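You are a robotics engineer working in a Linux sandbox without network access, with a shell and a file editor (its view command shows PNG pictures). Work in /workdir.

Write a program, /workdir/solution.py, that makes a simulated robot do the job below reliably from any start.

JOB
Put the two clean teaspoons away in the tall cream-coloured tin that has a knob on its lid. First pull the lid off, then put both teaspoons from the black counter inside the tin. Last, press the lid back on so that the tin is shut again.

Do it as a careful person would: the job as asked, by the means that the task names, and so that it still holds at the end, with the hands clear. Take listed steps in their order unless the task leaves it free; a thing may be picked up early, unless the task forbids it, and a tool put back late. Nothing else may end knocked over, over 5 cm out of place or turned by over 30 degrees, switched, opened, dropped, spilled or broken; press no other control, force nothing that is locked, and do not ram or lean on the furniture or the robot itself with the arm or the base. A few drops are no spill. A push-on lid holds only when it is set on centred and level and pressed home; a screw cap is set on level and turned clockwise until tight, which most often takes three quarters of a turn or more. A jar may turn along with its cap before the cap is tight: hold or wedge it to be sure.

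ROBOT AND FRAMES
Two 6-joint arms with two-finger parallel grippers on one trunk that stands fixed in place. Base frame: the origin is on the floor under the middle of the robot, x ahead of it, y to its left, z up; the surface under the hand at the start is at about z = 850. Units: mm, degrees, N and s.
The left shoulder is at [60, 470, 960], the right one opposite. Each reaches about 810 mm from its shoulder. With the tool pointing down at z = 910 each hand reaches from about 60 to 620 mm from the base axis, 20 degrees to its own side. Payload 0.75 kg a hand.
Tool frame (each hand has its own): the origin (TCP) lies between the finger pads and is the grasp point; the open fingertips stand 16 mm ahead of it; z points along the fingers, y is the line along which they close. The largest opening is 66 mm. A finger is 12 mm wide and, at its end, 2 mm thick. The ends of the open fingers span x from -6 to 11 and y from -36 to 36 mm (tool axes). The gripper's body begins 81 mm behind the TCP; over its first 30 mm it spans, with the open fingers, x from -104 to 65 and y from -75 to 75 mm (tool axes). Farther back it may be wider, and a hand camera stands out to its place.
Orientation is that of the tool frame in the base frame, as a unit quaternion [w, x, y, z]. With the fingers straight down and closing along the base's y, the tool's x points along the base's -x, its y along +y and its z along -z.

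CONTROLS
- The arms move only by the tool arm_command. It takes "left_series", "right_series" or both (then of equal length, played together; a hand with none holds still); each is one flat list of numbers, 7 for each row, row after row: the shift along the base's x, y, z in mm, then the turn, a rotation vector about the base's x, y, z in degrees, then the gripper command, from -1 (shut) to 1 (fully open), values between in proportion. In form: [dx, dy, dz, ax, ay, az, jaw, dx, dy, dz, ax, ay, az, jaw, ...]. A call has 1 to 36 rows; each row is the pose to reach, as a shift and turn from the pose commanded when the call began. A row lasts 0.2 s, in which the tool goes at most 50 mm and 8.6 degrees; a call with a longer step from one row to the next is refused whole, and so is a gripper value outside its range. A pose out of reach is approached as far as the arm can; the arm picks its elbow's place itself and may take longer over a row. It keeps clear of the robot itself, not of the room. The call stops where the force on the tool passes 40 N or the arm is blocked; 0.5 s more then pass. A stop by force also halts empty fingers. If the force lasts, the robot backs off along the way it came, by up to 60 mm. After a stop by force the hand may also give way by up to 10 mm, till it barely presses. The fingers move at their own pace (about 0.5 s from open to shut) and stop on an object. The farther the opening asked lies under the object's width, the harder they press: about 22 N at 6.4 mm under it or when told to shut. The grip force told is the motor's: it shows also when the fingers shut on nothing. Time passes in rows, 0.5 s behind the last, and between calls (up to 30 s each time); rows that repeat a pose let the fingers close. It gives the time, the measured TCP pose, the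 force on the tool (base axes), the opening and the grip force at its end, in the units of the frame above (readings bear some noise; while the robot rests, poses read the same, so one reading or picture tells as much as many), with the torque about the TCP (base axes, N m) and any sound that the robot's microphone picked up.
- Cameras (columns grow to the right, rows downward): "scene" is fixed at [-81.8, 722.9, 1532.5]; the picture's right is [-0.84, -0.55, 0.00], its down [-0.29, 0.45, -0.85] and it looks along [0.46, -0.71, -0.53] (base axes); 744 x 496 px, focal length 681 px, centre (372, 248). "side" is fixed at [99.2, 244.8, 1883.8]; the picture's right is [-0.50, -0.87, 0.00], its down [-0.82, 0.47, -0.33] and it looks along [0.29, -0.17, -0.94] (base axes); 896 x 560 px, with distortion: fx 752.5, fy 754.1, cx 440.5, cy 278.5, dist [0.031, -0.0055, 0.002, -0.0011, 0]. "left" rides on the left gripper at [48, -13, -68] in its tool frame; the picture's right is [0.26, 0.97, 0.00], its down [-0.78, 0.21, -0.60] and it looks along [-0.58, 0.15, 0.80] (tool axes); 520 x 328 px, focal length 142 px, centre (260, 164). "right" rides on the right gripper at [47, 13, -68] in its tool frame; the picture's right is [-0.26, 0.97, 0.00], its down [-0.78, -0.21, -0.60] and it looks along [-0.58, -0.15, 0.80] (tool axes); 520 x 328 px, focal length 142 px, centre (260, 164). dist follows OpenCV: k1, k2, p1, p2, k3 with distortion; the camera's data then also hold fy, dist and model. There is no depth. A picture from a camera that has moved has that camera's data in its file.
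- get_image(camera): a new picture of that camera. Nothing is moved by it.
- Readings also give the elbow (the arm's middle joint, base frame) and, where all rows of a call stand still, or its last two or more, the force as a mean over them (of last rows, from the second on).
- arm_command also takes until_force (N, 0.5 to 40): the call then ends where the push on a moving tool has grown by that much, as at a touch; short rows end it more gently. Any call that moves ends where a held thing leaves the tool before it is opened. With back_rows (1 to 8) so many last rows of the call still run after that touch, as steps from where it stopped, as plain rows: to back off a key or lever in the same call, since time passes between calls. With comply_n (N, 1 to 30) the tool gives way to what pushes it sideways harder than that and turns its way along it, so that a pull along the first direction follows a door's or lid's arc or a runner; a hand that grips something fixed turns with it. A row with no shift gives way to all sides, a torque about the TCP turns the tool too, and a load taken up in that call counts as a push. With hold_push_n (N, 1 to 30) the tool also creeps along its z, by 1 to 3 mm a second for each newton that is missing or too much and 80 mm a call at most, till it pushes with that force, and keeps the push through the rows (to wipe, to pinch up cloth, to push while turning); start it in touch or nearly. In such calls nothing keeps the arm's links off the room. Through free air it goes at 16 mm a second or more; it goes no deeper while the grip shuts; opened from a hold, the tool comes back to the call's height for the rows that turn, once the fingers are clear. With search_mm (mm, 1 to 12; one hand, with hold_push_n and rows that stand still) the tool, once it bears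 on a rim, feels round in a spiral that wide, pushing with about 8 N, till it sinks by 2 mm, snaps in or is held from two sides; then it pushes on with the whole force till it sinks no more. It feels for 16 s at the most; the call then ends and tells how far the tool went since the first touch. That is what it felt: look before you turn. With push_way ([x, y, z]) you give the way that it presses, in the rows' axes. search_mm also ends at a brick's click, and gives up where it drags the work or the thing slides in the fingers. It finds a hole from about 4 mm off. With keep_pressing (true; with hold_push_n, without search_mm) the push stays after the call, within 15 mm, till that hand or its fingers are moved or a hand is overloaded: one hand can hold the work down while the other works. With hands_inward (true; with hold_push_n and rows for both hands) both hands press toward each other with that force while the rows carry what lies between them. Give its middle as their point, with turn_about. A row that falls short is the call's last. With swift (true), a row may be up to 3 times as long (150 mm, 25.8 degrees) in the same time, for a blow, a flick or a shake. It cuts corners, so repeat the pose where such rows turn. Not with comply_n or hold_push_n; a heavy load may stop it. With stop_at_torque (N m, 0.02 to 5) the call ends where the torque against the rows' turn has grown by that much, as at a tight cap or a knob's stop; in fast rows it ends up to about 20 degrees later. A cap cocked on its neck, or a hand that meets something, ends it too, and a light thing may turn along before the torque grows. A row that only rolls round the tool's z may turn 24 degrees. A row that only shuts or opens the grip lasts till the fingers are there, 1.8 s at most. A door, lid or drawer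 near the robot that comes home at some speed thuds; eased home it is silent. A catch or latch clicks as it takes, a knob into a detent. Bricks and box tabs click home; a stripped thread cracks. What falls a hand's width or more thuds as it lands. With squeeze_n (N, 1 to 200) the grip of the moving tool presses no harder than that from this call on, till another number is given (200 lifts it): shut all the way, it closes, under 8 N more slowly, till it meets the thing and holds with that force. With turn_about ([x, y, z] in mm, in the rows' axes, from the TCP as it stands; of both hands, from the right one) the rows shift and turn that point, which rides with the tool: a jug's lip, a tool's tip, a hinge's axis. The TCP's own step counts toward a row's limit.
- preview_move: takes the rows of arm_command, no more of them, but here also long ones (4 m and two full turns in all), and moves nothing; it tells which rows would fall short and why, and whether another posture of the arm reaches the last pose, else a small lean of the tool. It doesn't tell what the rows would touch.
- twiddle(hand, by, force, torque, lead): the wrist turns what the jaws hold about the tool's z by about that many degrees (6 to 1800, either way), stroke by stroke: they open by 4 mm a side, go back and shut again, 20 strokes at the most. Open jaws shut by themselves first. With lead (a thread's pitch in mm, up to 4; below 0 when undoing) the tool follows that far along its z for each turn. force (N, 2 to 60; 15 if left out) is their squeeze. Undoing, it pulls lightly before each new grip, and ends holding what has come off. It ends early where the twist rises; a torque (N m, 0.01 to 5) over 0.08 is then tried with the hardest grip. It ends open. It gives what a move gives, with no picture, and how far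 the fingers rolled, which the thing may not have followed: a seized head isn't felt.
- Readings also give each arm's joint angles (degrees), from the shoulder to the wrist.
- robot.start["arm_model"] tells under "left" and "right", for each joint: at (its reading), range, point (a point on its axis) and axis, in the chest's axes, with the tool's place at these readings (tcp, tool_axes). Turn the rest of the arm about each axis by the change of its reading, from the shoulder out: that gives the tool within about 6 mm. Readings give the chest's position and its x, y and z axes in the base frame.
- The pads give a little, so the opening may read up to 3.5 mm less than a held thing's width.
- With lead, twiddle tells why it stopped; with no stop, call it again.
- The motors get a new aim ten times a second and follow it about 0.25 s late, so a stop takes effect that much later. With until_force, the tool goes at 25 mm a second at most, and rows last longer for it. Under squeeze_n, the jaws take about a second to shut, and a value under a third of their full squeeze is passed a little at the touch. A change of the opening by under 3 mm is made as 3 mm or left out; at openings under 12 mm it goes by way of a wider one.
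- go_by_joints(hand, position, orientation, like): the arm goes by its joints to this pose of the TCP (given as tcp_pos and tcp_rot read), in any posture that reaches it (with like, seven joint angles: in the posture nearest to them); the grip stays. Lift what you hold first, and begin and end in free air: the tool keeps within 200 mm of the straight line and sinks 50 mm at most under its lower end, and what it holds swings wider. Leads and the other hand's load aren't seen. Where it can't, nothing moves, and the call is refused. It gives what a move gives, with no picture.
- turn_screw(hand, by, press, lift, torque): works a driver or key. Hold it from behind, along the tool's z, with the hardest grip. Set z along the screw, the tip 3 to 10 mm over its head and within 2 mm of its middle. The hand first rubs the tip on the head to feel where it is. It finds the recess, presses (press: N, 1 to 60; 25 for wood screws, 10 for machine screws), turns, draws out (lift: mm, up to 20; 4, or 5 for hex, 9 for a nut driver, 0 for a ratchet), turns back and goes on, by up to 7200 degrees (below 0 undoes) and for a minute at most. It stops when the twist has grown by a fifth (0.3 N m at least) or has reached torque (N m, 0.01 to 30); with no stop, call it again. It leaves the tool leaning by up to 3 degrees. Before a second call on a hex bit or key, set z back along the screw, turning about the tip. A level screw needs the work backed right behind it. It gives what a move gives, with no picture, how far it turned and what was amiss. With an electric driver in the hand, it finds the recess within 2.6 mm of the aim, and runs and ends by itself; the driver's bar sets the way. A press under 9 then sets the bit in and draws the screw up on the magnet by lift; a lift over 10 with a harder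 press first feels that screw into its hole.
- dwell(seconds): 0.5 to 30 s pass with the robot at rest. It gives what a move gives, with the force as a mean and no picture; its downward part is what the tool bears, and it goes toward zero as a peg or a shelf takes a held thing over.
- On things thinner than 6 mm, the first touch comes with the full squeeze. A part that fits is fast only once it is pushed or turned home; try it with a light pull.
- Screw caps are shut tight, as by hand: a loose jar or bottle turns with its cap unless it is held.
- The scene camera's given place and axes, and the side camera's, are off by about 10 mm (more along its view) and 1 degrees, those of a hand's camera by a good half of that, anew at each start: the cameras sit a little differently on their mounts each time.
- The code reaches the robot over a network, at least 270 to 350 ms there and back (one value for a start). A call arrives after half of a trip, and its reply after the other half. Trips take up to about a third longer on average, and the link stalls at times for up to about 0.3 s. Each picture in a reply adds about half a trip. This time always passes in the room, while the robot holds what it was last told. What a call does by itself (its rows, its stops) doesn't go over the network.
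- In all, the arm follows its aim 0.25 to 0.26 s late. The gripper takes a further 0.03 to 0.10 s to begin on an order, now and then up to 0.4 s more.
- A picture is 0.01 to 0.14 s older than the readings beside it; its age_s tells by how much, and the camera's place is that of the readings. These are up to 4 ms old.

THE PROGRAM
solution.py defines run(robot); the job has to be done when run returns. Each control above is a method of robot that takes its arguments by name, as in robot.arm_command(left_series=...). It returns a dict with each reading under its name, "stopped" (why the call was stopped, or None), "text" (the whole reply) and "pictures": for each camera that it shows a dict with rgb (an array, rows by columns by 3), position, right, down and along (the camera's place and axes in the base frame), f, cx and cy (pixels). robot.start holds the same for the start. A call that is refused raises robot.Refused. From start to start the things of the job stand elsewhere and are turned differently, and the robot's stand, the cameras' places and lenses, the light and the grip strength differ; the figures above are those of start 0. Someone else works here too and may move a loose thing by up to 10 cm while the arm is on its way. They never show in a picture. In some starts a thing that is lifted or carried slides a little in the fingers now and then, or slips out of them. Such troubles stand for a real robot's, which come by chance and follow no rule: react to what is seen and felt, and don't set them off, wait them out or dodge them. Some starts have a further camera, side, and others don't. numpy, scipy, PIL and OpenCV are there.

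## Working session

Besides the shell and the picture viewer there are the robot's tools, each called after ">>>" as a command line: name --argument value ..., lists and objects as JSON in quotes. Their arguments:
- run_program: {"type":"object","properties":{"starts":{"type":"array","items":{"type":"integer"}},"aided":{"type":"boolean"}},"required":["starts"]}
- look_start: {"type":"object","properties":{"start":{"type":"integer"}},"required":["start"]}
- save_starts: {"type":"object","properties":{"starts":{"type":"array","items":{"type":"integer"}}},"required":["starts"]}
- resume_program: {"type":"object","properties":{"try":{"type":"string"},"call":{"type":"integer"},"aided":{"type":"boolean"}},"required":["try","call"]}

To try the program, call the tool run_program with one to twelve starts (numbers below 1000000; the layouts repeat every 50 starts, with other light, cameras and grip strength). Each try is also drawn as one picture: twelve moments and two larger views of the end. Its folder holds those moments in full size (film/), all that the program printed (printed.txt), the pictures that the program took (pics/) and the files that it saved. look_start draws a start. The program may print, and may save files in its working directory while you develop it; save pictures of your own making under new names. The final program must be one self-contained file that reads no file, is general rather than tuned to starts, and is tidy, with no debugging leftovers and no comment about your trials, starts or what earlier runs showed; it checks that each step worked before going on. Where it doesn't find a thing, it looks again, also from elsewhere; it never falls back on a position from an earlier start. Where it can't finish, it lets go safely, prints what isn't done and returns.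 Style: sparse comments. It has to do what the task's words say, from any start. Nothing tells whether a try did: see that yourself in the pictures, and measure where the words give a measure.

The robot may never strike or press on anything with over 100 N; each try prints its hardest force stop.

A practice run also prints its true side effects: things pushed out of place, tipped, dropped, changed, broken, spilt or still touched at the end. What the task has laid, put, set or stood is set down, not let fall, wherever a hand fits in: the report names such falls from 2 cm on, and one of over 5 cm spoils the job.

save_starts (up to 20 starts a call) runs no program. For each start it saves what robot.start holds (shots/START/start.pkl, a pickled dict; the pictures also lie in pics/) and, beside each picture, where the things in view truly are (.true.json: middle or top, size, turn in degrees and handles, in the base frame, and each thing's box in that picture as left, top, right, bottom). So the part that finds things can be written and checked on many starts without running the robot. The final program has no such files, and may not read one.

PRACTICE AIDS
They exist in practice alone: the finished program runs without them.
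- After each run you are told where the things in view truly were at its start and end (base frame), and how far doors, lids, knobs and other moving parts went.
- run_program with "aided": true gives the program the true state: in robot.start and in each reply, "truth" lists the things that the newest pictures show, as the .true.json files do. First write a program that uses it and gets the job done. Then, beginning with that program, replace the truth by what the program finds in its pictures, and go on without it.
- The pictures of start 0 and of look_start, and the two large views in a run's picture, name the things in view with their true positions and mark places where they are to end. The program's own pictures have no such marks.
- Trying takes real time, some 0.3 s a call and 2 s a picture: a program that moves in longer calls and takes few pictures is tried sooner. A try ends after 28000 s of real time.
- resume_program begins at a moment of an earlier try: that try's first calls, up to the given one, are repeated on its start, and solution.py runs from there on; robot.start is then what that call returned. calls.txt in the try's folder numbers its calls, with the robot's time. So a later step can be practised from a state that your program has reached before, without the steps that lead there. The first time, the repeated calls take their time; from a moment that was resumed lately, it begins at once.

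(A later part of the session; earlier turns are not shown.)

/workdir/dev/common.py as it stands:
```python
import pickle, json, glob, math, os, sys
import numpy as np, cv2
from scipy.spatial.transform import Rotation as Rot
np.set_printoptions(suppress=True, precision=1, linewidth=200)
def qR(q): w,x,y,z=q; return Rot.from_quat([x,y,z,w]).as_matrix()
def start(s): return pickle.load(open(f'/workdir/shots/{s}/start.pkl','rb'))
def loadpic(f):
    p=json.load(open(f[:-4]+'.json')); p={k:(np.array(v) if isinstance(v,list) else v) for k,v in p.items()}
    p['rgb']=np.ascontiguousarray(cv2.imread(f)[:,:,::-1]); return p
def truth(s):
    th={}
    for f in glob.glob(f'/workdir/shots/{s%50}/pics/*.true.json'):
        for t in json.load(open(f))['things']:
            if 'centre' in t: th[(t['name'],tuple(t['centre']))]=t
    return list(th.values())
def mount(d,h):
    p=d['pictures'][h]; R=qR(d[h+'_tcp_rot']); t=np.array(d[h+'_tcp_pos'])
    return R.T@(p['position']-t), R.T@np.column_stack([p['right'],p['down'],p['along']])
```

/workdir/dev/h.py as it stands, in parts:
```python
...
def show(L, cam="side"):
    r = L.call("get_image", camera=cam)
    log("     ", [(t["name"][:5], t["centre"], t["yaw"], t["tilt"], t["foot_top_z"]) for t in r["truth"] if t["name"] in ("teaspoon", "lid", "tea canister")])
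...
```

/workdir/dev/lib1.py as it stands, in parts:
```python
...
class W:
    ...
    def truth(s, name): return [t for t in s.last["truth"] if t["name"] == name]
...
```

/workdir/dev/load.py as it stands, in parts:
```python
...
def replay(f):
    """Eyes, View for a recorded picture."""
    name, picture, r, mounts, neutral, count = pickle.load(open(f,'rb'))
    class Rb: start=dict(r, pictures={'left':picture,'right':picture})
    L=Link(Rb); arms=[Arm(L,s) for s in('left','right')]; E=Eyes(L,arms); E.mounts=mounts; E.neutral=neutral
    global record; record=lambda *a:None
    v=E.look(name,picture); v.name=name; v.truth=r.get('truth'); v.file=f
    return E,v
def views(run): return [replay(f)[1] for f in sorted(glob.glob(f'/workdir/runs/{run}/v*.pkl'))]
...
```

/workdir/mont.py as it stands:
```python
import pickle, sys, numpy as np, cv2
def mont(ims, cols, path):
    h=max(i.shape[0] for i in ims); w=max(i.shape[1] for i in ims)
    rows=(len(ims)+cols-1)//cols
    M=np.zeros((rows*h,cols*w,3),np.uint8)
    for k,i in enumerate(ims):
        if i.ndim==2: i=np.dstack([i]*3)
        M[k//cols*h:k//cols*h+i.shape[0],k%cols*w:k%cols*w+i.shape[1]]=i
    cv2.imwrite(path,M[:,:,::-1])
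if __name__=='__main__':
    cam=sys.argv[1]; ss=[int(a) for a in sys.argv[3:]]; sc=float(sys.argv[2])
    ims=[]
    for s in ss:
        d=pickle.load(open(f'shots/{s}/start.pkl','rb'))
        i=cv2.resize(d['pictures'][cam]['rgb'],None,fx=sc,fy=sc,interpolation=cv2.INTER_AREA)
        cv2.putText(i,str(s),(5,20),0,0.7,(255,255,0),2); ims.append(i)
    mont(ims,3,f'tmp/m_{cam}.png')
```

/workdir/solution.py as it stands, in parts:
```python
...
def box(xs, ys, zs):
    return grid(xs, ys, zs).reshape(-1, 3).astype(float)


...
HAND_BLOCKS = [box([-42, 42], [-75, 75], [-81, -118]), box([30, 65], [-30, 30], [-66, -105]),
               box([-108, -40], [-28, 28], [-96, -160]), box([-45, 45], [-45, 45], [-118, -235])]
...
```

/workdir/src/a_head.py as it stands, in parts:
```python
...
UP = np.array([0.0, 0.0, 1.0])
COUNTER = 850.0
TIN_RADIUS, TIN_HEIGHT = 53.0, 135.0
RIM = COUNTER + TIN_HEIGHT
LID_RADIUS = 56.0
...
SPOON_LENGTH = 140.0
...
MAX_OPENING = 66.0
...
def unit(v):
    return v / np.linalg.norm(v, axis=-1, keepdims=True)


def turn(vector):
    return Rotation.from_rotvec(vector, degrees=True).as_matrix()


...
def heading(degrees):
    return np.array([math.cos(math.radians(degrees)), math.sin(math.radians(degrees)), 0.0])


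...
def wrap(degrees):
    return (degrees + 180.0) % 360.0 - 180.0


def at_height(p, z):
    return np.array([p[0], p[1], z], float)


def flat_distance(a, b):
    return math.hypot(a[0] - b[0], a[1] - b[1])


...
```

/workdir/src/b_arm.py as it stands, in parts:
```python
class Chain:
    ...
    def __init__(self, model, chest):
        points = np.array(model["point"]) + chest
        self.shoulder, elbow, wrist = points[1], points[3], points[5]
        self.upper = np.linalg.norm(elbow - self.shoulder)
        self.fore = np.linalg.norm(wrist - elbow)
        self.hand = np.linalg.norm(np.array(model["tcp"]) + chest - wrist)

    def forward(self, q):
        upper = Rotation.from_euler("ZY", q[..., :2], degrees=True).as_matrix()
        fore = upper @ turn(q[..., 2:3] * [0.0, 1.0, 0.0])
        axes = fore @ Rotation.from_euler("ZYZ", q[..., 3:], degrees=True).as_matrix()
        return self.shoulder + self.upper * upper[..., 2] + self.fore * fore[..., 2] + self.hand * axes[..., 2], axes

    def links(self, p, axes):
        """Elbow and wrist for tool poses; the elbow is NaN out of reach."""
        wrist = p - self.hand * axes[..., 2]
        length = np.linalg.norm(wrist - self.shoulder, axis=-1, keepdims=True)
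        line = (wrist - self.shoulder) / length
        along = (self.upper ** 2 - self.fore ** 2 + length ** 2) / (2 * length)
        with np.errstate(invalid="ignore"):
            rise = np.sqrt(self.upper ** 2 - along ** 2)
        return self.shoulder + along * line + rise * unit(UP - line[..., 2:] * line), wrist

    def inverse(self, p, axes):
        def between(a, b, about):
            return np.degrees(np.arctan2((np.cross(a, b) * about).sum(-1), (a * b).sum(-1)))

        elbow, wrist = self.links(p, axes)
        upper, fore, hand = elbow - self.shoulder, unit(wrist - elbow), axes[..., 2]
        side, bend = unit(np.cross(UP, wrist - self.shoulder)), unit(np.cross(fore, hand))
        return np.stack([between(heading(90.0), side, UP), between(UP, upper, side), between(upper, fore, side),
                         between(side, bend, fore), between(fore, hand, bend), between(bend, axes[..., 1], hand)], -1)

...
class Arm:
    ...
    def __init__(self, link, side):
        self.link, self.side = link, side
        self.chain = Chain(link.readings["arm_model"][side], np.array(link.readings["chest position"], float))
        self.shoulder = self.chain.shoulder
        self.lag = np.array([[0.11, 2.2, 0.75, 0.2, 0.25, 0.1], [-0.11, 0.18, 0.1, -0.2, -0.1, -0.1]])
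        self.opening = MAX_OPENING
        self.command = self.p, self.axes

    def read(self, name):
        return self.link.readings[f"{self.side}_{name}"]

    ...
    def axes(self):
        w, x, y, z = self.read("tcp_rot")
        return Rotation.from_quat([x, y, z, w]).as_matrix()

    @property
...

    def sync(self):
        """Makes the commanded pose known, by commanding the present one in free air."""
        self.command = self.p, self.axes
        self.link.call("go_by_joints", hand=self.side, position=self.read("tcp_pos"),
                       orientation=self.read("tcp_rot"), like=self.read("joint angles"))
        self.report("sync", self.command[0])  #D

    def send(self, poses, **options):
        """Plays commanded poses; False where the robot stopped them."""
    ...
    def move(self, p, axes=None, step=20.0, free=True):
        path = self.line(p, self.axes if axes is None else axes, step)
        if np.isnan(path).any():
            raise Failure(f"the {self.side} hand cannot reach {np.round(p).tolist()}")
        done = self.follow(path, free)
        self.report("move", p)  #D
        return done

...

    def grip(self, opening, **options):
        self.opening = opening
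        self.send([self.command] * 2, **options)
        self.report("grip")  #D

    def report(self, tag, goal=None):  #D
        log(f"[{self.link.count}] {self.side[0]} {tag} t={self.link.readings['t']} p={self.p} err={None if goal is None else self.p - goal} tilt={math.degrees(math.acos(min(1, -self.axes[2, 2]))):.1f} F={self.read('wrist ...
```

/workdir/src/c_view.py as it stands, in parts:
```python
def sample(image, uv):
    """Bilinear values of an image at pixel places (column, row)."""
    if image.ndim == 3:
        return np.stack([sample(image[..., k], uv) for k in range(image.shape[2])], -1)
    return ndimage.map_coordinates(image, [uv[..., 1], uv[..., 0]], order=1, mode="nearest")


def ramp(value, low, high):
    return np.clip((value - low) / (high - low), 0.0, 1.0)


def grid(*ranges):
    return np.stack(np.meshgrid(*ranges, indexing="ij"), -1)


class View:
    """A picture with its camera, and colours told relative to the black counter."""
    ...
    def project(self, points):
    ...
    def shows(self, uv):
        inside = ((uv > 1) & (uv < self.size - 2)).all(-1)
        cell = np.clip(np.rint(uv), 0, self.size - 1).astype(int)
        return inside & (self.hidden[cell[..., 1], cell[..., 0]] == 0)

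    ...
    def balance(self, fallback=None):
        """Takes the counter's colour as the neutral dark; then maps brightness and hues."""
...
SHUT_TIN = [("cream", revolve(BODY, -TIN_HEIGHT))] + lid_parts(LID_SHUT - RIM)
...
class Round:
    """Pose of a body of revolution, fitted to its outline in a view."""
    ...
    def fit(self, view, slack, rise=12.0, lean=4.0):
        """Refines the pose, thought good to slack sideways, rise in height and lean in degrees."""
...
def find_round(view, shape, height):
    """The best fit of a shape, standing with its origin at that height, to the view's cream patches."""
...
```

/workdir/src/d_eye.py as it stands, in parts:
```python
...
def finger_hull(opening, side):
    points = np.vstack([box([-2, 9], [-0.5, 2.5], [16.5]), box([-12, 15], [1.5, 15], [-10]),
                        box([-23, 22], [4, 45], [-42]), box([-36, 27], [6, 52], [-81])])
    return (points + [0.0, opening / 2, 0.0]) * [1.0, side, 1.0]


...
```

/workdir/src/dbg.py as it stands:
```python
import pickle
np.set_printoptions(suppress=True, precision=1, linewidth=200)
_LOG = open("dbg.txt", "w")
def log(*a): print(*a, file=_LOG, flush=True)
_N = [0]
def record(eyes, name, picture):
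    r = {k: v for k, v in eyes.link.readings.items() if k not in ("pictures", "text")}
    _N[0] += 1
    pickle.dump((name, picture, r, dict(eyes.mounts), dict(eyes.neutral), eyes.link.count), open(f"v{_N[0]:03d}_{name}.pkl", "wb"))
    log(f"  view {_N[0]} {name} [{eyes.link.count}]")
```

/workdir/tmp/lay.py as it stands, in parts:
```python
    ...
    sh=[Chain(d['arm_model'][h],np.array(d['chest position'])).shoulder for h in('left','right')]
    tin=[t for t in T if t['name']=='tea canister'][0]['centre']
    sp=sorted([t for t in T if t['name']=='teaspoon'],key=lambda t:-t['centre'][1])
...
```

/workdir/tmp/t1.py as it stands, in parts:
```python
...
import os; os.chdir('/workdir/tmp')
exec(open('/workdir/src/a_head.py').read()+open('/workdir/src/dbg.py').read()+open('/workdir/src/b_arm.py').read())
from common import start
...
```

View /workdir/tmp/s.png

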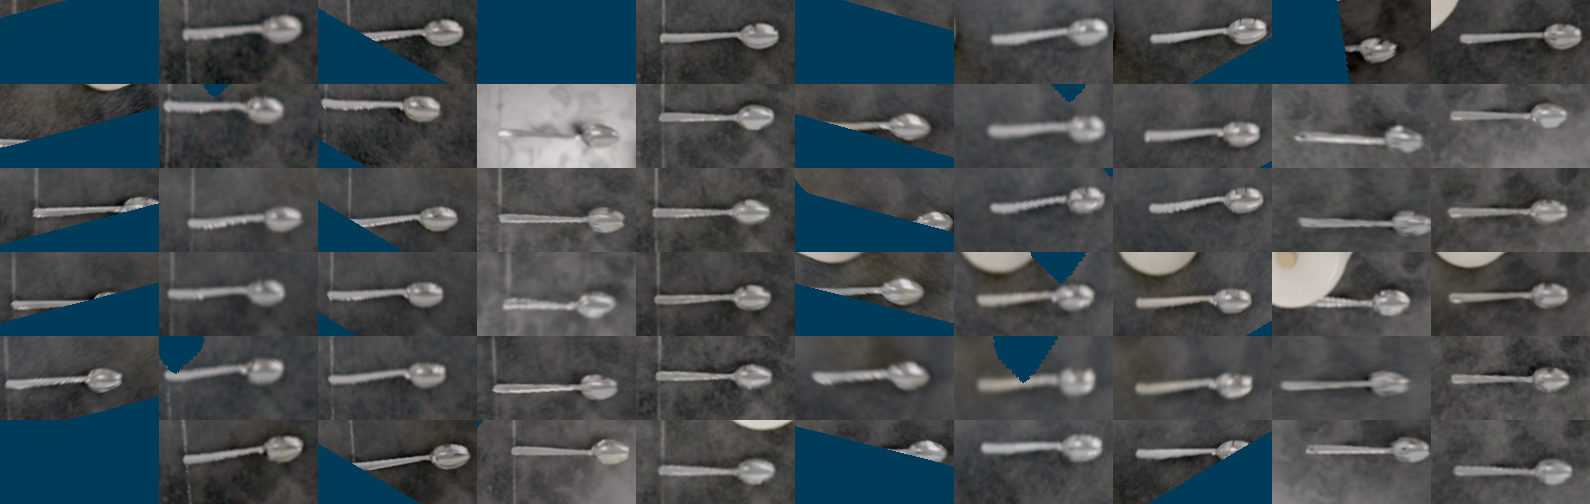

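```bash
cd /workdir; cat > src/cs_spoon.py <<'E'
E
rm src/cs_spoon.py; git init -q 2>/dev/null; mv src/d_eye.py src/e_eye.py
cat > src/d_spoon.py <<'E'
def spoon_height(station):
    """Height over the counter of a lying spoon, so far from the end of its handle."""
    return np.interp(station, [0, 20, 50, 80, 95, 118, 140], [2.0, 1.5, 6.0, 12.0, 12.0, 9.0, 7.0])


def spoon_outline():
    """Border points of a spoon about its middle, their outward normals and the room inside them."""
    stations = np.arange(6.0, 92, 7)
    widths = np.interp(stations, [10, 25, 40, 55, 70, 90], [5.25, 4.7, 4.0, 3.4, 2.9, 2.5])
    angles = np.radians(np.arange(-135.0, 136, 18))
    places = np.vstack([[[0, 2], [0, -2]], np.column_stack([stations, widths]), np.column_stack([stations, -widths]),
                        np.column_stack([118 + 22 * np.cos(angles), 14.5 * np.sin(angles)])])
    normals = np.vstack([[[-1, 0]] * 2, [[0, 1]] * len(stations), [[0, -1]] * len(stations),
                         unit(np.column_stack([np.cos(angles) / 22, np.sin(angles) / 14.5]))])
    points = np.column_stack([places - [SPOON_LENGTH / 2, 0.0], spoon_height(places[:, 0])])
    room = np.concatenate([[6.0, 6.0], widths, widths, np.full(len(angles), 6.0)])
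    return points, np.column_stack([normals, np.zeros(len(normals))]), room


class Spoon:
    """A spoon lying on the counter: its middle, and its bearing from handle to bowl."""

    POINTS, NORMALS, ROOM = spoon_outline()
    BOWL = POINTS[:, 0] > 26

    def __init__(self, middle, yaw, match=0.0):
        self.middle, self.yaw, self.match = at_height(middle, COUNTER), float(yaw), match

    def place(self, station):
        return self.middle + (station - SPOON_LENGTH / 2) * heading(self.yaw)

    @classmethod
    def steps(cls, view, poses, gap):
        """For poses (x, y, yaw): how much brighter it is inside each border point, and which ones show."""
        local = np.stack([cls.POINTS - cls.NORMALS * np.minimum(cls.ROOM, gap)[:, None], cls.POINTS + cls.NORMALS * gap])
        origins = np.column_stack([poses[:, :2], np.full(len(poses), COUNTER)])
        uv = view.project(np.einsum("nij,skj->snki", turn(poses[:, 2:] * UP), local) + origins[:, None])
        inner, outer = np.log(sample(view.bright, uv))
        return inner - outer, view.shows(uv).all(0)

    @classmethod
    def matches(cls, view, poses):
        steps, shown = cls.steps(view, poses, 5.0)
        plain = np.where(shown, ramp(steps, 0.05, 0.5), 0.3)
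        return np.minimum(plain[:, cls.BOWL].mean(1), plain[:, ~cls.BOWL].mean(1))

    @classmethod
    def fitted(cls, view, pose):
        pixel = np.linalg.norm(at_height(pose, COUNTER) - view.position) / view.focal[0]
        for stride in (3.0, 2.0, 1.0, 0.5):
            poses = pose + stride * grid(*[np.arange(-2, 3)] * 3).reshape(-1, 3)
            steps, shown = cls.steps(view, poses, max(1.5 * pixel, 1.2 + stride))
            pose = poses[np.argmax((np.tanh(steps) * shown).sum(1))]
        return cls(pose, pose[2], float(cls.matches(view, pose[None])[0]))


def find_spoons(view):
    """Spoons in a view, best first: bright spots of a bowl's size from which a handle leads away."""
    spots = grid(np.arange(220.0, 900, 3), np.arange(-750.0, 750, 3), [COUNTER + 9])[:, :, 0]
    uv = view.project(spots)
    level = np.log(sample(view.bright, uv))
    spot = ndimage.gaussian_filter(level, 2.5) - ndimage.gaussian_filter(ndimage.grey_opening(level, 15), 2.5)
    spot *= view.shows(uv) & (np.linalg.norm(spots - view.position, axis=2) < 3.0 * view.focal[0])
    peaks = np.argwhere((spot == ndimage.maximum_filter(spot, 7)) & (spot > 0.25))
    spoons = []
    for i, j in sorted(peaks, key=lambda peak: -spot[tuple(peak)])[:40]:
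        poses = grid([-5.0, 0, 5], [-5.0, 0, 5], np.arange(0.0, 360, 4)).reshape(-1, 3)
        poses[:, :2] += spots[i, j, :2] - 48 * turn(poses[:, 2:] * UP)[:, :2, 0]
        matches = Spoon.matches(view, poses)
        if matches.max() > 0.4:
            spoons.append(Spoon.fitted(view, poses[np.argmax(matches)]))
    return distinct([spoon for spoon in spoons if spoon.match > 0.3], 20.0)


def distinct(spoons, apart):
    kept = []
    for spoon in sorted(spoons, key=lambda spoon: -spoon.match):
        if all(flat_distance(spoon.middle, other.middle) > apart for other in kept):
            kept.append(spoon)
    return kept
E
cat > tmp/r2.py <<'E'
exec(open('/workdir/dev/load.py').read())
import time
for s in (0,9,17,25,33,41):
    V=views(f'020_start{s}'); T=[t for t in truth(s) if t['name']=='teaspoon']
    for i,v in enumerate(V):
        t0=time.time(); F=find_spoons(v); out=[]
        for f in F:
            t=min(T,key=lambda t:flat_distance(t['centre'],f.middle)); d=flat_distance(t['centre'],f.middle)
            out.append(f"{f.match:.2f}({d:.0f},{wrap(f.yaw-t['yaw']):.0f})" if d<50 else f"X{f.match:.2f}@{f.middle[0]:.0f},{f.middle[1]:.0f}")
        print(s,i,v.name[:2],f"{time.time()-t0:.1f}s",' '.join(out))
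E
python3 tmp/r2.py
```

```text
0 0 le 0.1s 
0 1 le 0.3s 1.00(13,2) X0.58@263,108 X0.50@230,35 X0.50@232,-22
0 2 le 0.3s 0.75(11,2) X0.54@392,-68 X0.49@525,-24 X0.44@378,-38 X0.42@332,-76 X0.42@234,-160 X0.41@329,-45
0 3 le 0.1s X0.37@591,568
0 4 ri 0.2s X0.56@606,-346 X0.55@599,-448 X0.52@633,-656 X0.44@610,-622 X0.43@653,-461
0 5 ri 0.3s 1.00(20,4) X0.52@217,-54 X0.47@420,11 X0.45@445,72 X0.38@318,-387 X0.30@242,-98
0 6 ri 0.2s 0.91(21,3) 0.78(42,3) X0.50@438,66 X0.46@315,4
0 7 ri 0.2s X0.56@584,-489 X0.52@586,-439 X0.43@624,-643 X0.42@657,-395 X0.40@680,-507
0 8 sc 0.6s X0.58@613,-565 X0.53@566,-482 X0.53@337,-637 X0.53@675,-533 X0.49@558,-403 X0.47@765,-726 X0.46@611,-623 X0.46@665,-603 X0.44@737,-773 X0.43@585,-459 X0.43@722,-547 0.43(23,1) X0.39@906,-797 X0.37@580,-507 X0.31@712,-526
0 9 si 0.6s 1.00(7,0) 1.00(14,0) X0.47@596,-536 X0.45@641,-468 X0.34@244,-102 X0.33@651,-420 X0.33@401,-368 X0.32@288,-564
9 0 le 0.2s 
9 1 le 0.4s 1.00(28,-4) X0.58@437,-2 X0.49@226,76 X0.46@307,139 X0.44@221,151
9 2 le 0.2s 1.00(31,-5) X0.56@435,1 X0.43@361,-12 X0.40@382,-18
9 3 le 0.2s X0.60@669,589
9 4 ri 0.2s 0.70(3,-4) X0.52@669,-626 X0.49@658,-608 X0.49@404,-660 0.47(31,-167)
9 5 ri 0.3s 1.00(16,-1) X0.55@210,-28 X0.49@357,-409 X0.44@430,6 X0.39@352,-389
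9 6 ri 0.2s 1.00(14,0) X0.81@354,43 X0.51@380,36
9 7 ri 0.3s 0.65(3,0) X0.48@641,-409 X0.48@642,-619 X0.33@691,-383
9 8 sc 0.6s 0.91(18,1) X0.59@342,-92 X0.55@308,-627 X0.54@562,-490 X0.51@232,360 X0.47@225,-245 X0.43@391,-15 X0.41@344,13 X0.38@324,-24 X0.32@396,96
9 9 si 0.6s 1.00(11,1) 0.98(13,0) X0.52@353,-595 X0.50@230,-88 X0.49@633,-520 X0.48@225,155 X0.44@682,-458 X0.41@227,-119 X0.34@615,-431 X0.32@348,-575
17 0 le 0.1s 0.61(20,1)
17 1 le 0.3s 1.00(15,2) X0.49@395,21 X0.41@466,-83 X0.37@415,31 X0.35@280,63
17 2 le 0.2s 0.80(12,1) X0.73@346,2 X0.49@463,-77 X0.46@367,15 0.43(15,175)
17 3 le 0.1s X0.47@739,144 X0.44@631,592
17 4 ri 0.2s X0.53@655,-381 X0.50@405,-635 X0.49@687,-584 X0.46@662,-578 X0.43@448,-268
17 5 ri 0.4s 1.00(18,4) X0.54@218,-48 X0.53@433,62 X0.44@292,-276
17 6 ri 0.2s 1.00(17,4) X0.72@357,89 X0.42@349,43
17 7 ri 0.3s 0.65(20,-1) X0.49@678,-600 X0.49@676,-459 X0.38@764,-402
17 8 sc 0.6s 0.97(15,-0) 0.93(27,0) X0.57@308,-602 X0.55@583,-499 X0.49@659,-666 X0.49@698,-556 X0.47@689,-617 X0.47@586,-546 X0.47@376,-31 X0.46@815,-748 X0.42@393,-7 X0.41@285,489 X0.41@593,90 X0.39@204,494 X0.36@364,-76 0.36(48,-6)
17 9 si 0.6s 1.00(7,0) 1.00(4,0) X0.44@624,-474 X0.43@657,-427 X0.43@606,-402 X0.41@599,-353 X0.39@644,-498 X0.38@215,93
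25 0 le 0.1s 0.46(24,-169)
25 1 le 0.2s 1.00(15,-1) X0.59@427,-3 X0.45@469,-86 X0.42@293,134
25 2 le 0.2s 1.00(15,-1) X0.73@355,-36 X0.52@380,-22 X0.50@417,3 X0.46@464,-121
25 3 le 0.1s X0.48@641,567
25 4 ri 0.2s 0.75(10,-2) X0.50@672,-601 X0.45@666,-403 X0.44@410,-657
25 5 ri 0.3s 1.00(5,0) X0.59@207,-25 X0.44@356,-395 X0.41@222,-108 X0.39@353,-374
25 6 ri 0.2s 1.00(8,0) X0.60@345,55 X0.51@432,47 X0.42@371,52
25 7 ri 0.4s 0.63(7,0) X0.50@659,-626 X0.49@648,-489 X0.44@540,-614 X0.40@640,-405
25 8 sc 0.5s 1.00(13,2) 0.75(10,1) X0.51@479,-133 0.50(35,174) X0.46@350,34 X0.38@198,590 X0.33@164,590
25 9 si 0.6s 1.00(7,1) 1.00(3,1) X0.49@720,-412 X0.45@603,-397 X0.38@613,-481 X0.34@334,-545
33 0 le 0.2s 0.54(20,179) X0.43@704,492
33 1 le 0.2s 0.93(18,0) X0.61@484,-46 X0.50@217,44
33 2 le 0.2s 1.00(13,0) X0.64@428,-111 X0.56@490,-62 X0.52@459,-103 X0.44@436,-145
33 3 le 0.2s 1.00(11,1) X0.40@698,514
33 4 ri 0.2s 1.00(6,-1) X0.50@383,-648 X0.46@327,-785
33 5 ri 0.2s 0.93(8,-1) X0.54@205,-22 X0.51@483,-47 X0.42@416,-451 X0.39@487,-398
33 6 ri 0.1s 1.00(10,-1) X0.59@427,15 X0.50@482,-47 X0.46@530,58
33 7 ri 0.2s 1.00(5,0)
33 8 sc 0.6s 1.00(12,1) 1.00(11,2) X0.55@382,-660 X0.53@651,-555 X0.52@646,-591 X0.51@398,-140 X0.51@716,-692 X0.47@764,-698 X0.46@390,-179 X0.42@714,-724 X0.39@452,-116 X0.36@404,-75
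33 9 si 0.6s 1.00(3,0) 1.00(1,0) X0.53@672,-579 X0.50@210,-114 X0.48@209,160 X0.48@752,-470 X0.48@339,379 X0.45@722,-522 X0.41@254,6 X0.37@648,-511 X0.35@252,83 X0.34@207,-84
41 0 le 0.1s 
41 1 le 0.3s 1.00(12,6) X0.53@599,125 X0.41@233,-3 0.36(29,-162)
41 2 le 0.2s 0.90(14,5) X0.49@585,117 X0.48@333,-174 X0.42@367,-105 X0.37@332,-102
41 3 le 0.2s X0.55@722,475 X0.50@720,520 X0.45@511,30
41 4 ri 0.2s X0.57@652,-418 X0.50@612,-477 X0.47@502,-687 X0.46@622,-691
41 5 ri 0.3s 1.00(20,-1) X0.54@236,-33 X0.50@384,-36 X0.47@260,-73 X0.47@230,-193 X0.46@240,34 X0.37@404,-415
41 6 ri 0.2s 0.90(19,0) 0.52(11,-0) X0.51@322,-16 X0.41@387,-26
41 7 ri 0.2s X0.53@600,-482 X0.53@581,-559 X0.47@662,-583 X0.44@671,-460 X0.36@714,-483
41 8 sc 0.7s 0.98(21,0) 0.97(25,0) X0.67@639,-735 X0.58@617,-679 X0.53@297,-661 X0.53@229,-554 X0.52@236,237 X0.52@600,-648 X0.51@236,269 X0.51@582,-627 X0.50@236,337 X0.50@238,-212 X0.50@237,-8 X0.50@567,-518 X0.49@667,-618 X0.47@609,-517 X0.42@209,-790 0.39(32,-6) X0.36@237,-455 X0.34@626,-578 X0.30@671,-574
41 9 si 0.6s 1.00(11,0) 1.00(11,0) X0.62@599,-677 X0.60@608,-696 X0.46@226,393 X0.44@599,-514 X0.42@196,-84 X0.37@226,349
```

```bash
cd /workdir; cat > tmp/r3.py <<'E'
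exec(open('/workdir/dev/load.py').read())
from scipy.optimize import least_squares
D={}
for s in (0,9,17,25,33,41):
    fs=sorted(glob.glob(f'/workdir/runs/020_start{s}/v*.pkl')); T=truth(s); obs=[]
    for f in fs[:8]:
        E,v=replay(f); a=[a for a in E.arms if a.side==v.name][0]
        t=find_round(v,SHUT_TIN,RIM); sp=[x for x in find_spoons(v) if x.match>.85]
        obs.append((v.name,a.p,a.axes,v.position,t,sp))
    D[s]=obs
    for side in('left','right'):
        tin=at_height([t for t in T if t['name']=='tea canister'][0]['centre'],RIM); SP=[at_height(t['centre'],850) for t in T if t['name']=='teaspoon']
        O=[o for o in obs if o[0]==side]
        def corr(o,x,P): return o[1]+o[2]@(turn(x[:3])@(o[2].T@(P-o[1]))+x[3:6])
        def res(x,mode):
            r=[x[:3]/4,x[3:6]/(4 if mode=='truth' else .1)]
            for o in O:
                cam=corr(o,x,o[3])
                if o[4] is not None:
                    P=corr(o,x,o[4].origin); G=tin if mode=='truth' else at_height(x[6:8],RIM); u=unit(P-cam); d=P-G; L=np.linalg.norm(P-cam)
                    r+=[(d-(d@u)*u)/3,[(d@u)/(.03*L)],(o[2]@turn(x[:3])@o[2].T@o[4].axis)[:2]/math.radians(2.5)]
                for sp in o[5]:
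                    k=int(np.argmin([flat_distance(sp.middle,q) for q in SP]))
                    if mode=='tin': continue
                    P=corr(o,x,sp.middle); P=cam+(P-cam)*(850-cam[2])/(P-cam)[2]; G=SP[k] if mode=='truth' else x[8+2*k:10+2*k]
                    r.append((P[:2]-G[:2])/3)
            return np.concatenate(r)
        x0=np.concatenate([np.zeros(6),tin[:2]+5,SP[0][:2]+5,SP[1][:2]+5])
        for mode in('truth','tin','both'):
            x=least_squares(res,x0,args=(mode,),loss='soft_l1').x; errs=[]
            for o in O:
                cam=corr(o,x,o[3])
                if o[4] is not None: P=corr(o,x,o[4].origin); P=cam+(P-cam)*1.0; errs.append('T'+str((P-tin).round().astype(int).tolist()).replace(' ',''))
                for sp in o[5]:
                    P=corr(o,x,sp.middle); P=cam+(P-cam)*(850-cam[2])/(P-cam)[2]; G=min(SP,key=lambda q:flat_distance(q,P)); errs.append('S'+str((P-G)[:2].round().astype(int).tolist()).replace(' ',''))
            print(s,side[0],mode[:2],x[:6 if mode=='truth' else 3],' '.join(errs))
E
python3 tmp/r3.py
```

```text
0 l tr [1.1 2.  1.1 2.3 0.7 0.9] T[1,1,-1] S[1,0] T[-2,-2,1]
0 l ti [1.4 1.8 2.7] T[-4,-5,2] S[2,-6] T[-5,-6,3]
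0 l bo [1.4 1.8 2.7] T[-4,-5,2] S[2,-6] T[-5,-6,3]
0 r tr [-3.9 -1.7  1.  -1.3  1.4 -0.9] T[-2,-5,3] S[1,-1] T[-5,1,-1] S[2,1]
0 r ti [-2.8 -1.8 -0.8] T[-5,-5,1] S[4,-3] T[-4,-2,-3] S[9,-4]
0 r bo [-2.3 -1.9  0.1] T[-1,-8,1] S[7,-6] T[-2,-3,-3] S[9,-6]
9 l tr [ 4.5 -0.9 -3.6 -1.9 -5.4 -1.1] T[-4,3,2] T[1,7,1] S[4,4] T[-1,-7,-3] S[1,-2]
9 l ti [ 4.5 -1.2 -3.6] T[-5,8,1] T[4,12,0] S[6,8] T[2,-2,-4] S[4,1]
9 l bo [ 4.9 -1.  -2.8] T[-11,6,2] T[2,8,-1] S[5,6] T[1,-5,-4] S[4,0]
9 r tr [-0.7 -1.7 -2.1 -2.7  1.3 -0.2] T[-7,-9,5] S[1,0] T[-10,-10,2] S[0,0]
9 r ti [ 0.7 -1.  -1.2] T[-2,-18,0] S[3,-11] T[-4,-20,-4] S[-1,-9]
9 r bo [ 0.  -1.  -2.2] T[-8,-13,0] S[0,-7] T[-10,-15,-4] S[-1,-7]
17 l tr [-2.4 -0.5  0.  -0.9  0.8 -0.4] T[-9,1,4] S[0,0]
17 l ti [-1.7  0.1 -0. ] T[-12,2,-1] S[-6,0]
17 l bo [-1.7  0.1 -0. ] T[-12,2,-1] S[-6,0]
17 r tr [-2.7 -1.5  0.7 -0.1  3.5 -0.9] T[-4,-8,2] S[3,-3] T[-14,-1,0] S[1,1]
17 r ti [-1.2 -1.3 -1.6] T[-13,-1,-1] S[8,-4] T[-15,-1,-3] S[12,-6]
17 r bo [-0.5 -1.3 -0.6] T[-6,-7,0] S[12,-9] T[-9,-6,-3] S[13,-8]
25 l tr [ 1.6 -2.  -0.2 -2.3 -2.2  0.2] T[-4,10,5] S[2,0] T[-14,10,2] S[0,0]
25 l ti [ 0.4 -1.4  0.8] T[-9,12,-1] S[5,7] T[-14,15,-4] S[4,9]
25 l bo [ 0.5 -1.4  0.6] T[-8,13,-1] S[5,7] T[-14,15,-4] S[4,9]
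25 r tr [ 0.7 -0.3 -1.  -1.4 -0.9  0.7] T[-6,-2,4] S[1,1] S[-1,-1]
25 r ti [0.3 0.5 0. ] T[-9,-7,1] S[-6,-3] S[-9,-2]
25 r bo [ 0.   0.5 -1. ] T[-10,-3,0] S[-6,0] S[-8,-1]
33 l tr [ 1.6 -1.1  1.4 -1.  -3.5  0.7] T[-4,8,3] S[2,1] T[-10,3,1] S[2,-1] S[-1,0]
33 l ti [ 0.3 -0.7  2.5] T[-7,8,0] S[8,6] T[-9,7,-3] S[8,7] S[-3,12]
33 l bo [ 0.8 -0.6  1.3] T[-1,14,-1] S[5,9] T[-7,10,-3] S[4,7] S[-2,8]
33 r tr [ 0.7 -0.7 -1.2 -0.3 -0.5  1. ] S[0,0] S[1,0] S[0,0] S[0,1]
33 r ti [0. 0. 0.] S[2,6] S[-7,-4] S[-10,-1] S[-3,4]
33 r bo [ 0.5 -1.2 -1.4] S[1,3] S[2,3] S[1,2] S[1,2]
41 l tr [-0.4  2.3  4.2  1.9  0.5  1.2] T[0,1,1] S[0,1] T[-1,0,2] S[0,-1]
41 l ti [-0.   2.2  3.8] T[1,0,2] S[1,-2] T[-1,-2,4] S[0,-4]
41 l bo [0.2 2.2 4.4] T[0,-2,2] S[0,-4] T[-1,-3,4] S[0,-5]
41 r tr [-2.8  1.1 -1.4  0.3  1.   0.1] T[3,-5,0] S[3,-1] T[-7,0,2] S[-4,2] T[1,-3,-2]
41 r ti [-3.6  1.7 -3.1] T[-6,0,-1] S[1,2] T[-14,4,0] S[-16,-1] T[-12,-4,-1]
41 r bo [-3.6  1.7 -3.1] T[-6,0,-1] S[1,2] T[-14,4,0] S[-16,-1] T[-12,-4,-1]
```

```bash
cd /workdir; cat > tmp/r4.py <<'E'
exec(open('/workdir/dev/load.py').read())
R=[]
for s in range(0,50):
    d=start(s); tin=at_height([t for t in truth(s) if t['name']=='tea canister'][0]['centre'],RIM)
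    v=View(d['pictures']['side']).balance(); t=find_round(v,SHUT_TIN,RIM)
    if t is None or t.match<.8: continue
    t=Round(SHUT_TIN,t.origin,t.axis).fit(v,20.,60.)
    u=unit(tin-v.position); res,st,pts,nr,col=t.residual; k=(st>.3)&(np.abs(res)<1.5)
    R.append(((t.origin-tin)@u, np.linalg.norm(tin-v.position), t.match, np.mean(res[k&(col=='wood')]) if (k&(col=='wood')).any() else 0))
R=np.array(R); print(len(R), R.mean(0), R.std(0), np.median(R,axis=0))
# edge profile across the tin's silhouette
for s in (1,5,8):
    d=start(s); v=View(d['pictures']['side']).balance(); t=find_round(v,SHUT_TIN,RIM); res,st,pts,nr,col=t.residual
    k=(st>.5)&(col=='cream')&(pts[:,2]>975); uv=v.project(pts[k])+nr[k]*res[k][:,None]; o=np.arange(-4,4.1,.5)
    raw=np.asarray(d['pictures']['side']['rgb'],np.float32).mean(2)
    print(sample(raw,uv[:,None]+nr[k][:,None]*o[:,None]).mean(0).round())
E
python3 tmp/r4.py
```

```text
50 [ -1.8 986.6   1.    0.6] [  5.9 164.6   0.    0.1] [ -1.6 955.5   1.    0.6]
[170. 167. 165. 165. 166. 169. 167. 145.  98.  50.  27.  25.  28.  30.  30.  30.  30.]
[202. 198. 195. 194. 195. 196. 188. 157. 112.  70.  42.  33.  33.  35.  36.  36.  36.]
[167. 163. 159. 155. 152. 151. 148. 128.  94.  60.  39.  34.  35.  36.  36.  36.  36.]
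```

```bash
cd /workdir; cat > tmp/r5.py <<'E'
exec(open('/workdir/dev/load.py').read())
for s in (0,9,17,25,33,41):
    tin=at_height([t for t in truth(s) if t['name']=='tea canister'][0]['centre'],RIM)
    for f in sorted(glob.glob(f'/workdir/runs/020_start{s}/v*.pkl'))[:8]:
        E,v=replay(f); t=find_round(v,SHUT_TIN,RIM)
        if t is None: continue
        out=[]; base=v.rgb.copy(); raw=np.asarray(pickle.load(open(f,'rb'))[1]['rgb'],np.float32)
        for g in (1,2.2):
            v.rgb=cv2.GaussianBlur(255*(raw/255)**g,(0,0),.6)+4
            t2=Round(SHUT_TIN,t.origin,t.axis).fit(v,15.,40.,6.)
            out.append(np.linalg.norm(t2.origin-v.position)-np.linalg.norm(tin-v.position))
        res,st,pts,nr,col=t.residual
        k=(st>.5)&(col=='cream'); uv=v.project(pts[k])+nr[k]*res[k][:,None]; o=np.arange(-3,3.1,.5)
        print(s,v.name[0],int(np.linalg.norm(tin-v.position)),np.round(out,1),round(t.match,2),t.support,sample(raw.mean(2),uv[:,None]+nr[k][:,None]*o[:,None]).mean(0).round().astype(int))
E
python3 tmp/r5.py
```

```text
0 l 328 [-0.3  0.3] 0.95 92 [111 112 113 113 109  93  68  45  29  24  25  26  27]
0 l 298 [-0.3  2.4] 0.96 103 [107 107 107 107 103  88  65  43  27  23  23  24  25]
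0 r 301 [-4.  -3.1] 1.0 129 [110 112 115 118 115  98  70  46  32  29  31  32  33]
0 r 260 [-0.5  0.1] 0.98 140 [104 105 107 109 107  91  65  42  28  25  27  28  29]
9 l 452 [-3.9 -3.7] 0.94 126 [107 106 107 109 110  96  64  34  21  20  22  24  25]
9 l 361 [-2.7 -2.4] 0.99 83 [125 125 126 129 132 115  76  41  27  27  30  31  32]
9 l 330 [2.5 2. ] 0.99 79 [126 126 127 129 131 116  76  41  27  27  30  31  31]
9 r 469 [-11.1  -7.6] 0.99 98 [119 120 120 117 109  94  76  57  43  36  35  35  36]
9 r 435 [-12.9  -9.3] 0.98 93 [108 108 107 105  97  84  67  51  39  33  32  33  34]
17 l 399 [-7.4 -7.3] 1.0 59 [141 141 141 143 143 126  91  60  44  42  44  47  48]
17 r 532 [-4.5 -6.5] 0.98 93 [123 123 123 126 131 121  85  49  41  45  48  48  49]
17 r 498 [-5.5 -7.2] 0.96 82 [125 124 125 129 133 120  86  55  45  49  53  55  56]
25 l 489 [-10.   -7.5] 0.99 97 [127 127 128 129 126 110  79  52  38  33  35  37  37]
25 l 456 [-12.1 -11. ] 0.95 64 [134 134 135 136 134 118  88  61  47  43  45  46  47]
25 r 321 [-8.9 -8.3] 0.99 78 [145 146 148 148 144 120  86  58  37  31  33  35  36]
33 l 545 [-7.  -6.3] 0.98 91 [113 113 114 116 117 107  77  48  38  38  41  42  43]
33 l 515 [-7.7 -7. ] 0.95 77 [115 114 115 117 118 106  79  52  41  41  43  45  46]
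41 l 305 [-2.  -3.6] 0.95 126 [122 121 122 126 132 120  77  32  19  26  30  31  31]
41 l 271 [-2.3 -4.1] 0.96 128 [133 132 132 137 143 130  84  36  22  28  33  34  35]
41 r 412 [-2.6 -1.2] 1.0 107 [109 111 113 115 111  94  68  46  33  30  32  33  34]
41 r 377 [-5.5 -3.8] 1.0 77 [ 98  99 101 102 100  86  64  46  36  34  35  36  37]
41 r 425 [5.5 6.1] 1.0 95 [ 98 100 102 103 101  85  61  40  26  23  24  26  27]
```

```bash
cd /workdir; python3 - <<'E'
import re
p='src/b_arm.py'; s=open(p).read()
s=s.replace('''        self.hand = np.linalg.norm(np.array(model["tcp"]) + chest - wrist)
''','''        self.hand = np.linalg.norm(np.array(model["tcp"]) + chest - wrist)
        self.skew = np.eye(3)  # from the tool's axes as read to its true ones
''')
s=s.replace('''        return self.shoulder + self.upper * upper[..., 2] + self.fore * fore[..., 2] + self.hand * axes[..., 2], axes
''','''        wrist = self.shoulder + self.upper * upper[..., 2] + self.fore * fore[..., 2]
        return wrist + self.hand * axes[..., 2], axes @ self.skew
''')
s=s.replace('''        wrist = p - self.hand * axes[..., 2]
''','''        wrist = p - self.hand * axes @ self.skew[2]
''')
s=s.replace('''        elbow, wrist = self.links(p, axes)
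        upper, fore''','''        elbow, wrist = self.links(p, axes)
        axes = axes @ self.skew.T
        upper, fore''')
s=s.replace('''        return Rotation.from_quat([x, y, z, w]).as_matrix()
''','''        return Rotation.from_quat([x, y, z, w]).as_matrix() @ self.chain.skew
''')
s=s.replace('''        self.opening = MAX_OPENING
        self.command''','''        self.opening = MAX_OPENING
        self.load = np.zeros((0, 3))  # points of what the hand holds, in the tool frame
        self.command''')
s=s.replace('''    def sync(self):''','''    def unskew(self, change):
        self.chain.skew = self.chain.skew @ change
        self.command = self.command[0], self.command[1] @ change

    def sync(self):''')
s=s.replace('''    def grip(self, opening, **options):''','''    def press(self, p, axes, yielding, most, step=3.0):
        """Goes down to a pose and on, until the arm gives by so much or a sound is heard; tells by how much."""
        heard = len(self.link.sounds)
        for depth in np.arange(0.0, most + 0.1, step):
            goal = p - depth * UP
            done = self.move(goal, axes, 4.0, free=False)
            if not done or self.p[2] - goal[2] > yielding or len(self.link.sounds) > heard:
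                break
        return self.p[2] - goal[2]

    def relax(self):
        """Stops pushing on whatever the hand touches."""
        self.send([self.chain.forward(self.q - self.lag[0] * [0.0, 0.8, 0.8, 0.0, 0.0, 0.0]
                                      - self.lag.mean(0) * [1.0, 0.0, 0.0, 1.0, 1.0, 1.0])] * 2)
        self.report("relax")  #D

    def grip(self, opening, **options):''')
open(p,'w').write(s)
E
cat > src/f_room.py <<'E'
def surface(corners, spacing=16.0):
    """Points all over the faces of a box."""
    low, high = corners.min(0), corners.max(0)
    points = box(*(np.linspace(a, b, math.ceil((b - a) / spacing) + 1) for a, b in zip(low, high)))
    return points[((points == low) | (points == high)).any(1)]


HAND = np.vstack([surface(block) for block in HAND_BLOCKS])


def finger_points(opening):
    rings = np.stack([finger_hull(opening, side).reshape(4, 4, 3) for side in (1, -1)])
    parts = np.linspace(0.0, 1.0, 4)[:, None, None, None, None]
    return ((1 - parts) * rings[:, :-1] + parts * rings[:, 1:]).reshape(-1, 3)


def placed(points, p, axes):
    """Points of the tool frame in the base frame, for one pose or many."""
    return p[..., None, :] + points @ np.swapaxes(axes, -1, -2)


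def post_gap(points, centre, radius, top, hollow=False):
    """Distance from a cylinder that stands on the counter."""
    out = np.linalg.norm(points[..., :2] - centre[:2], axis=-1) - radius
    return np.hypot(out if hollow else np.maximum(out, 0), np.maximum(points[..., 2] - top, 0))


def rod_gap(points, a, b):
    part = np.clip((points - a) @ (b - a) / ((b - a) @ (b - a)), 0, 1)
    return np.linalg.norm(points - a - part[..., None] * (b - a), axis=-1)


class Room:
    """What is in the way: the tin, its lid, and all space through which no view has seen bare counter."""

    CELL = 8.0

    def __init__(self):
        self.cells = grid(np.arange(272.0, 900, self.CELL), np.arange(-800.0, 801, self.CELL),
                          np.arange(COUNTER + 4, COUNTER + 165, self.CELL))
        self.seen, self.empty = np.zeros((2, *self.cells.shape[:3]), bool)
        self.distance = None
        self.tin = None
        self.lid = None  # its lower edge's middle, while it is not in a hand

    def carve(self, view):
        thing = ((view.bright > 1.7) | (np.abs(view.warm) > 0.3) | (np.abs(view.green) > 0.12)) & (view.hidden == 0)
        degree = view.focal[0] * math.radians(1)
        thing = thing.astype(np.uint8)
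        for operation, size in ((cv2.MORPH_OPEN, 0.3 * degree), (cv2.MORPH_CLOSE, 1.5 * degree + 2)):
            thing = cv2.morphologyEx(thing, operation, disc(size))
        thing = cv2.dilate(ndimage.binary_fill_holes(thing).astype(np.uint8), disc(0.5 * degree + 1))
        uv = view.project(self.cells)
        shown = view.shows(uv)
        cell = np.rint(uv[shown]).astype(int)
        self.seen |= shown
        self.empty[shown] |= thing[cell[:, 1], cell[:, 0]] == 0
        self.distance = None

    def forget(self, centre, radius):
        self.empty[post_gap(self.cells, centre, radius, np.inf) == 0] = True
        self.distance = None

    def clutter(self):
        """Cells of the things that stand up from the counter."""
        filled = np.logical_and.accumulate(self.seen & ~self.empty, axis=2)
        return filled & ndimage.binary_opening(filled[..., 3], np.ones((2, 2)))[..., None]

    def bare(self, centre, radius):
        near = post_gap(self.cells[:, :, 0], centre, radius, np.inf) == 0
        return self.empty[:, :, 1][near].mean() > 0.97

    def clutter_gap(self, points):
        if self.distance is None:
            self.distance = (ndimage.distance_transform_edt(~self.clutter()) - 0.5) * self.CELL
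        inside = np.clip(points, self.cells[0, 0, 0], self.cells[-1, -1, -1])
        cell = np.rint((inside - self.cells[0, 0, 0]) / self.CELL).astype(int)
        gap = np.hypot(self.distance[cell[..., 0], cell[..., 1], cell[..., 2]], np.linalg.norm(points - inside, axis=-1))
        if self.lid is not None:
            gap = np.minimum(gap, post_gap(points, self.lid, LID_RADIUS, self.lid[2] + 24))
            gap = np.minimum(gap, post_gap(points, self.lid, 10.0, self.lid[2] + 44))
        return gap

    def gap(self, points):
        gap = self.clutter_gap(points)
        return gap if self.tin is None else np.minimum(gap, post_gap(points, self.tin, TIN_RADIUS, RIM))


def disc(radius):
    return cv2.getStructuringElement(cv2.MORPH_ELLIPSE, (2 * round(radius) + 1,) * 2)
E
cat > tmp/r6.py <<'E'
exec(open('/workdir/dev/load.py').read())
ims=[]
for s in (0,9,17,25,33,41):
    V=views(f'020_start{s}'); tin=at_height([t for t in truth(s) if t['name']=='tea canister'][0]['centre'],RIM)
    for v in V:
        t=find_round(v,SHUT_TIN,RIM)
        if t is not None:
            v.axes=Rotation.align_vectors([unit(tin-v.position),UP],[unit(t.origin-v.position),t.axis],[30,1])[0].as_matrix()@v.axes
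    for use in (V,V[:9]):
        R=Room()
        for v in use: R.carve(v)
        R.forget(tin,83)
        h=R.clutter().sum(2)*8; im=cv2.applyColorMap(np.clip(h*1.5,0,255).astype(np.uint8),cv2.COLORMAP_TURBO)[:,:,::-1].copy(); im[h==0]=0; im[(h==0)&R.empty[:,:,1]]=70
        im=cv2.resize(im[::-1,::-1],None,fx=2.6,fy=2.6,interpolation=cv2.INTER_NEAREST)
        f=lambda p:(int((800-p[1])/8*2.6+1),int((896-p[0])/8*2.6+1))
        for t in truth(s):
            if 'skin' not in t['name'] and t['name']!='lid': cv2.circle(im,f(t['centre']),int(min(t['size'][:2])/2/8*2.6),(255,255,255),1)
        ims.append(im)
mont([ims[i] for i in (0,2,4,1,3,5,6,8,10,7,9,11)],3,'/workdir/tmp/s.png')
E
time python3 tmp/r6.py
```

```text
Traceback (most recent call last):
  File "/workdir/tmp/r6.py", line 17, in <module>
    if 'skin' not in t['name'] and t['name']!='lid': cv2.circle(im,f(t['centre']),int(min(t['size'][:2])/2/8*2.6),(255,255,255),1)
                                                                                          ~^^^^^^^^
KeyError: 'size'

real	0m5.937s
user	0m5.905s
sys	0m0.236s
```

View /workdir/tmp/s.png

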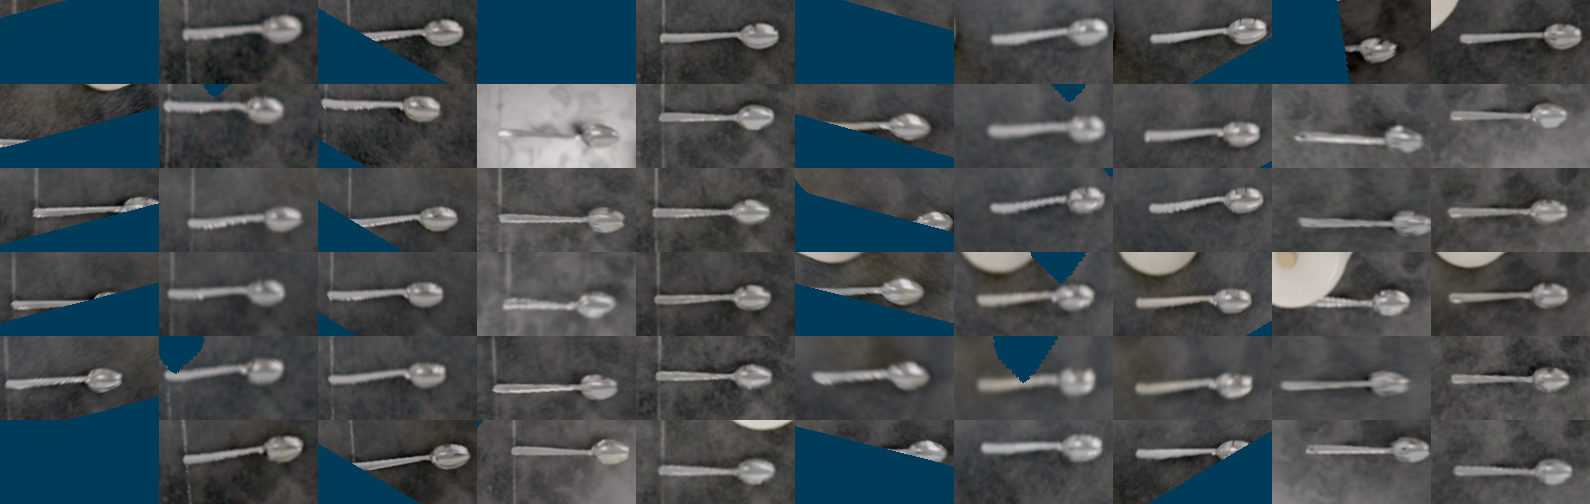

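```bash
cd /workdir; sed -i "s/if 'skin' not in t\['name'\] and/if 'size' in t and 'skin' not in t['name'] and/" tmp/r6.py; time python3 tmp/r6.py
```

```text
real	0m11.057s
user	0m11.065s
sys	0m0.212s
```

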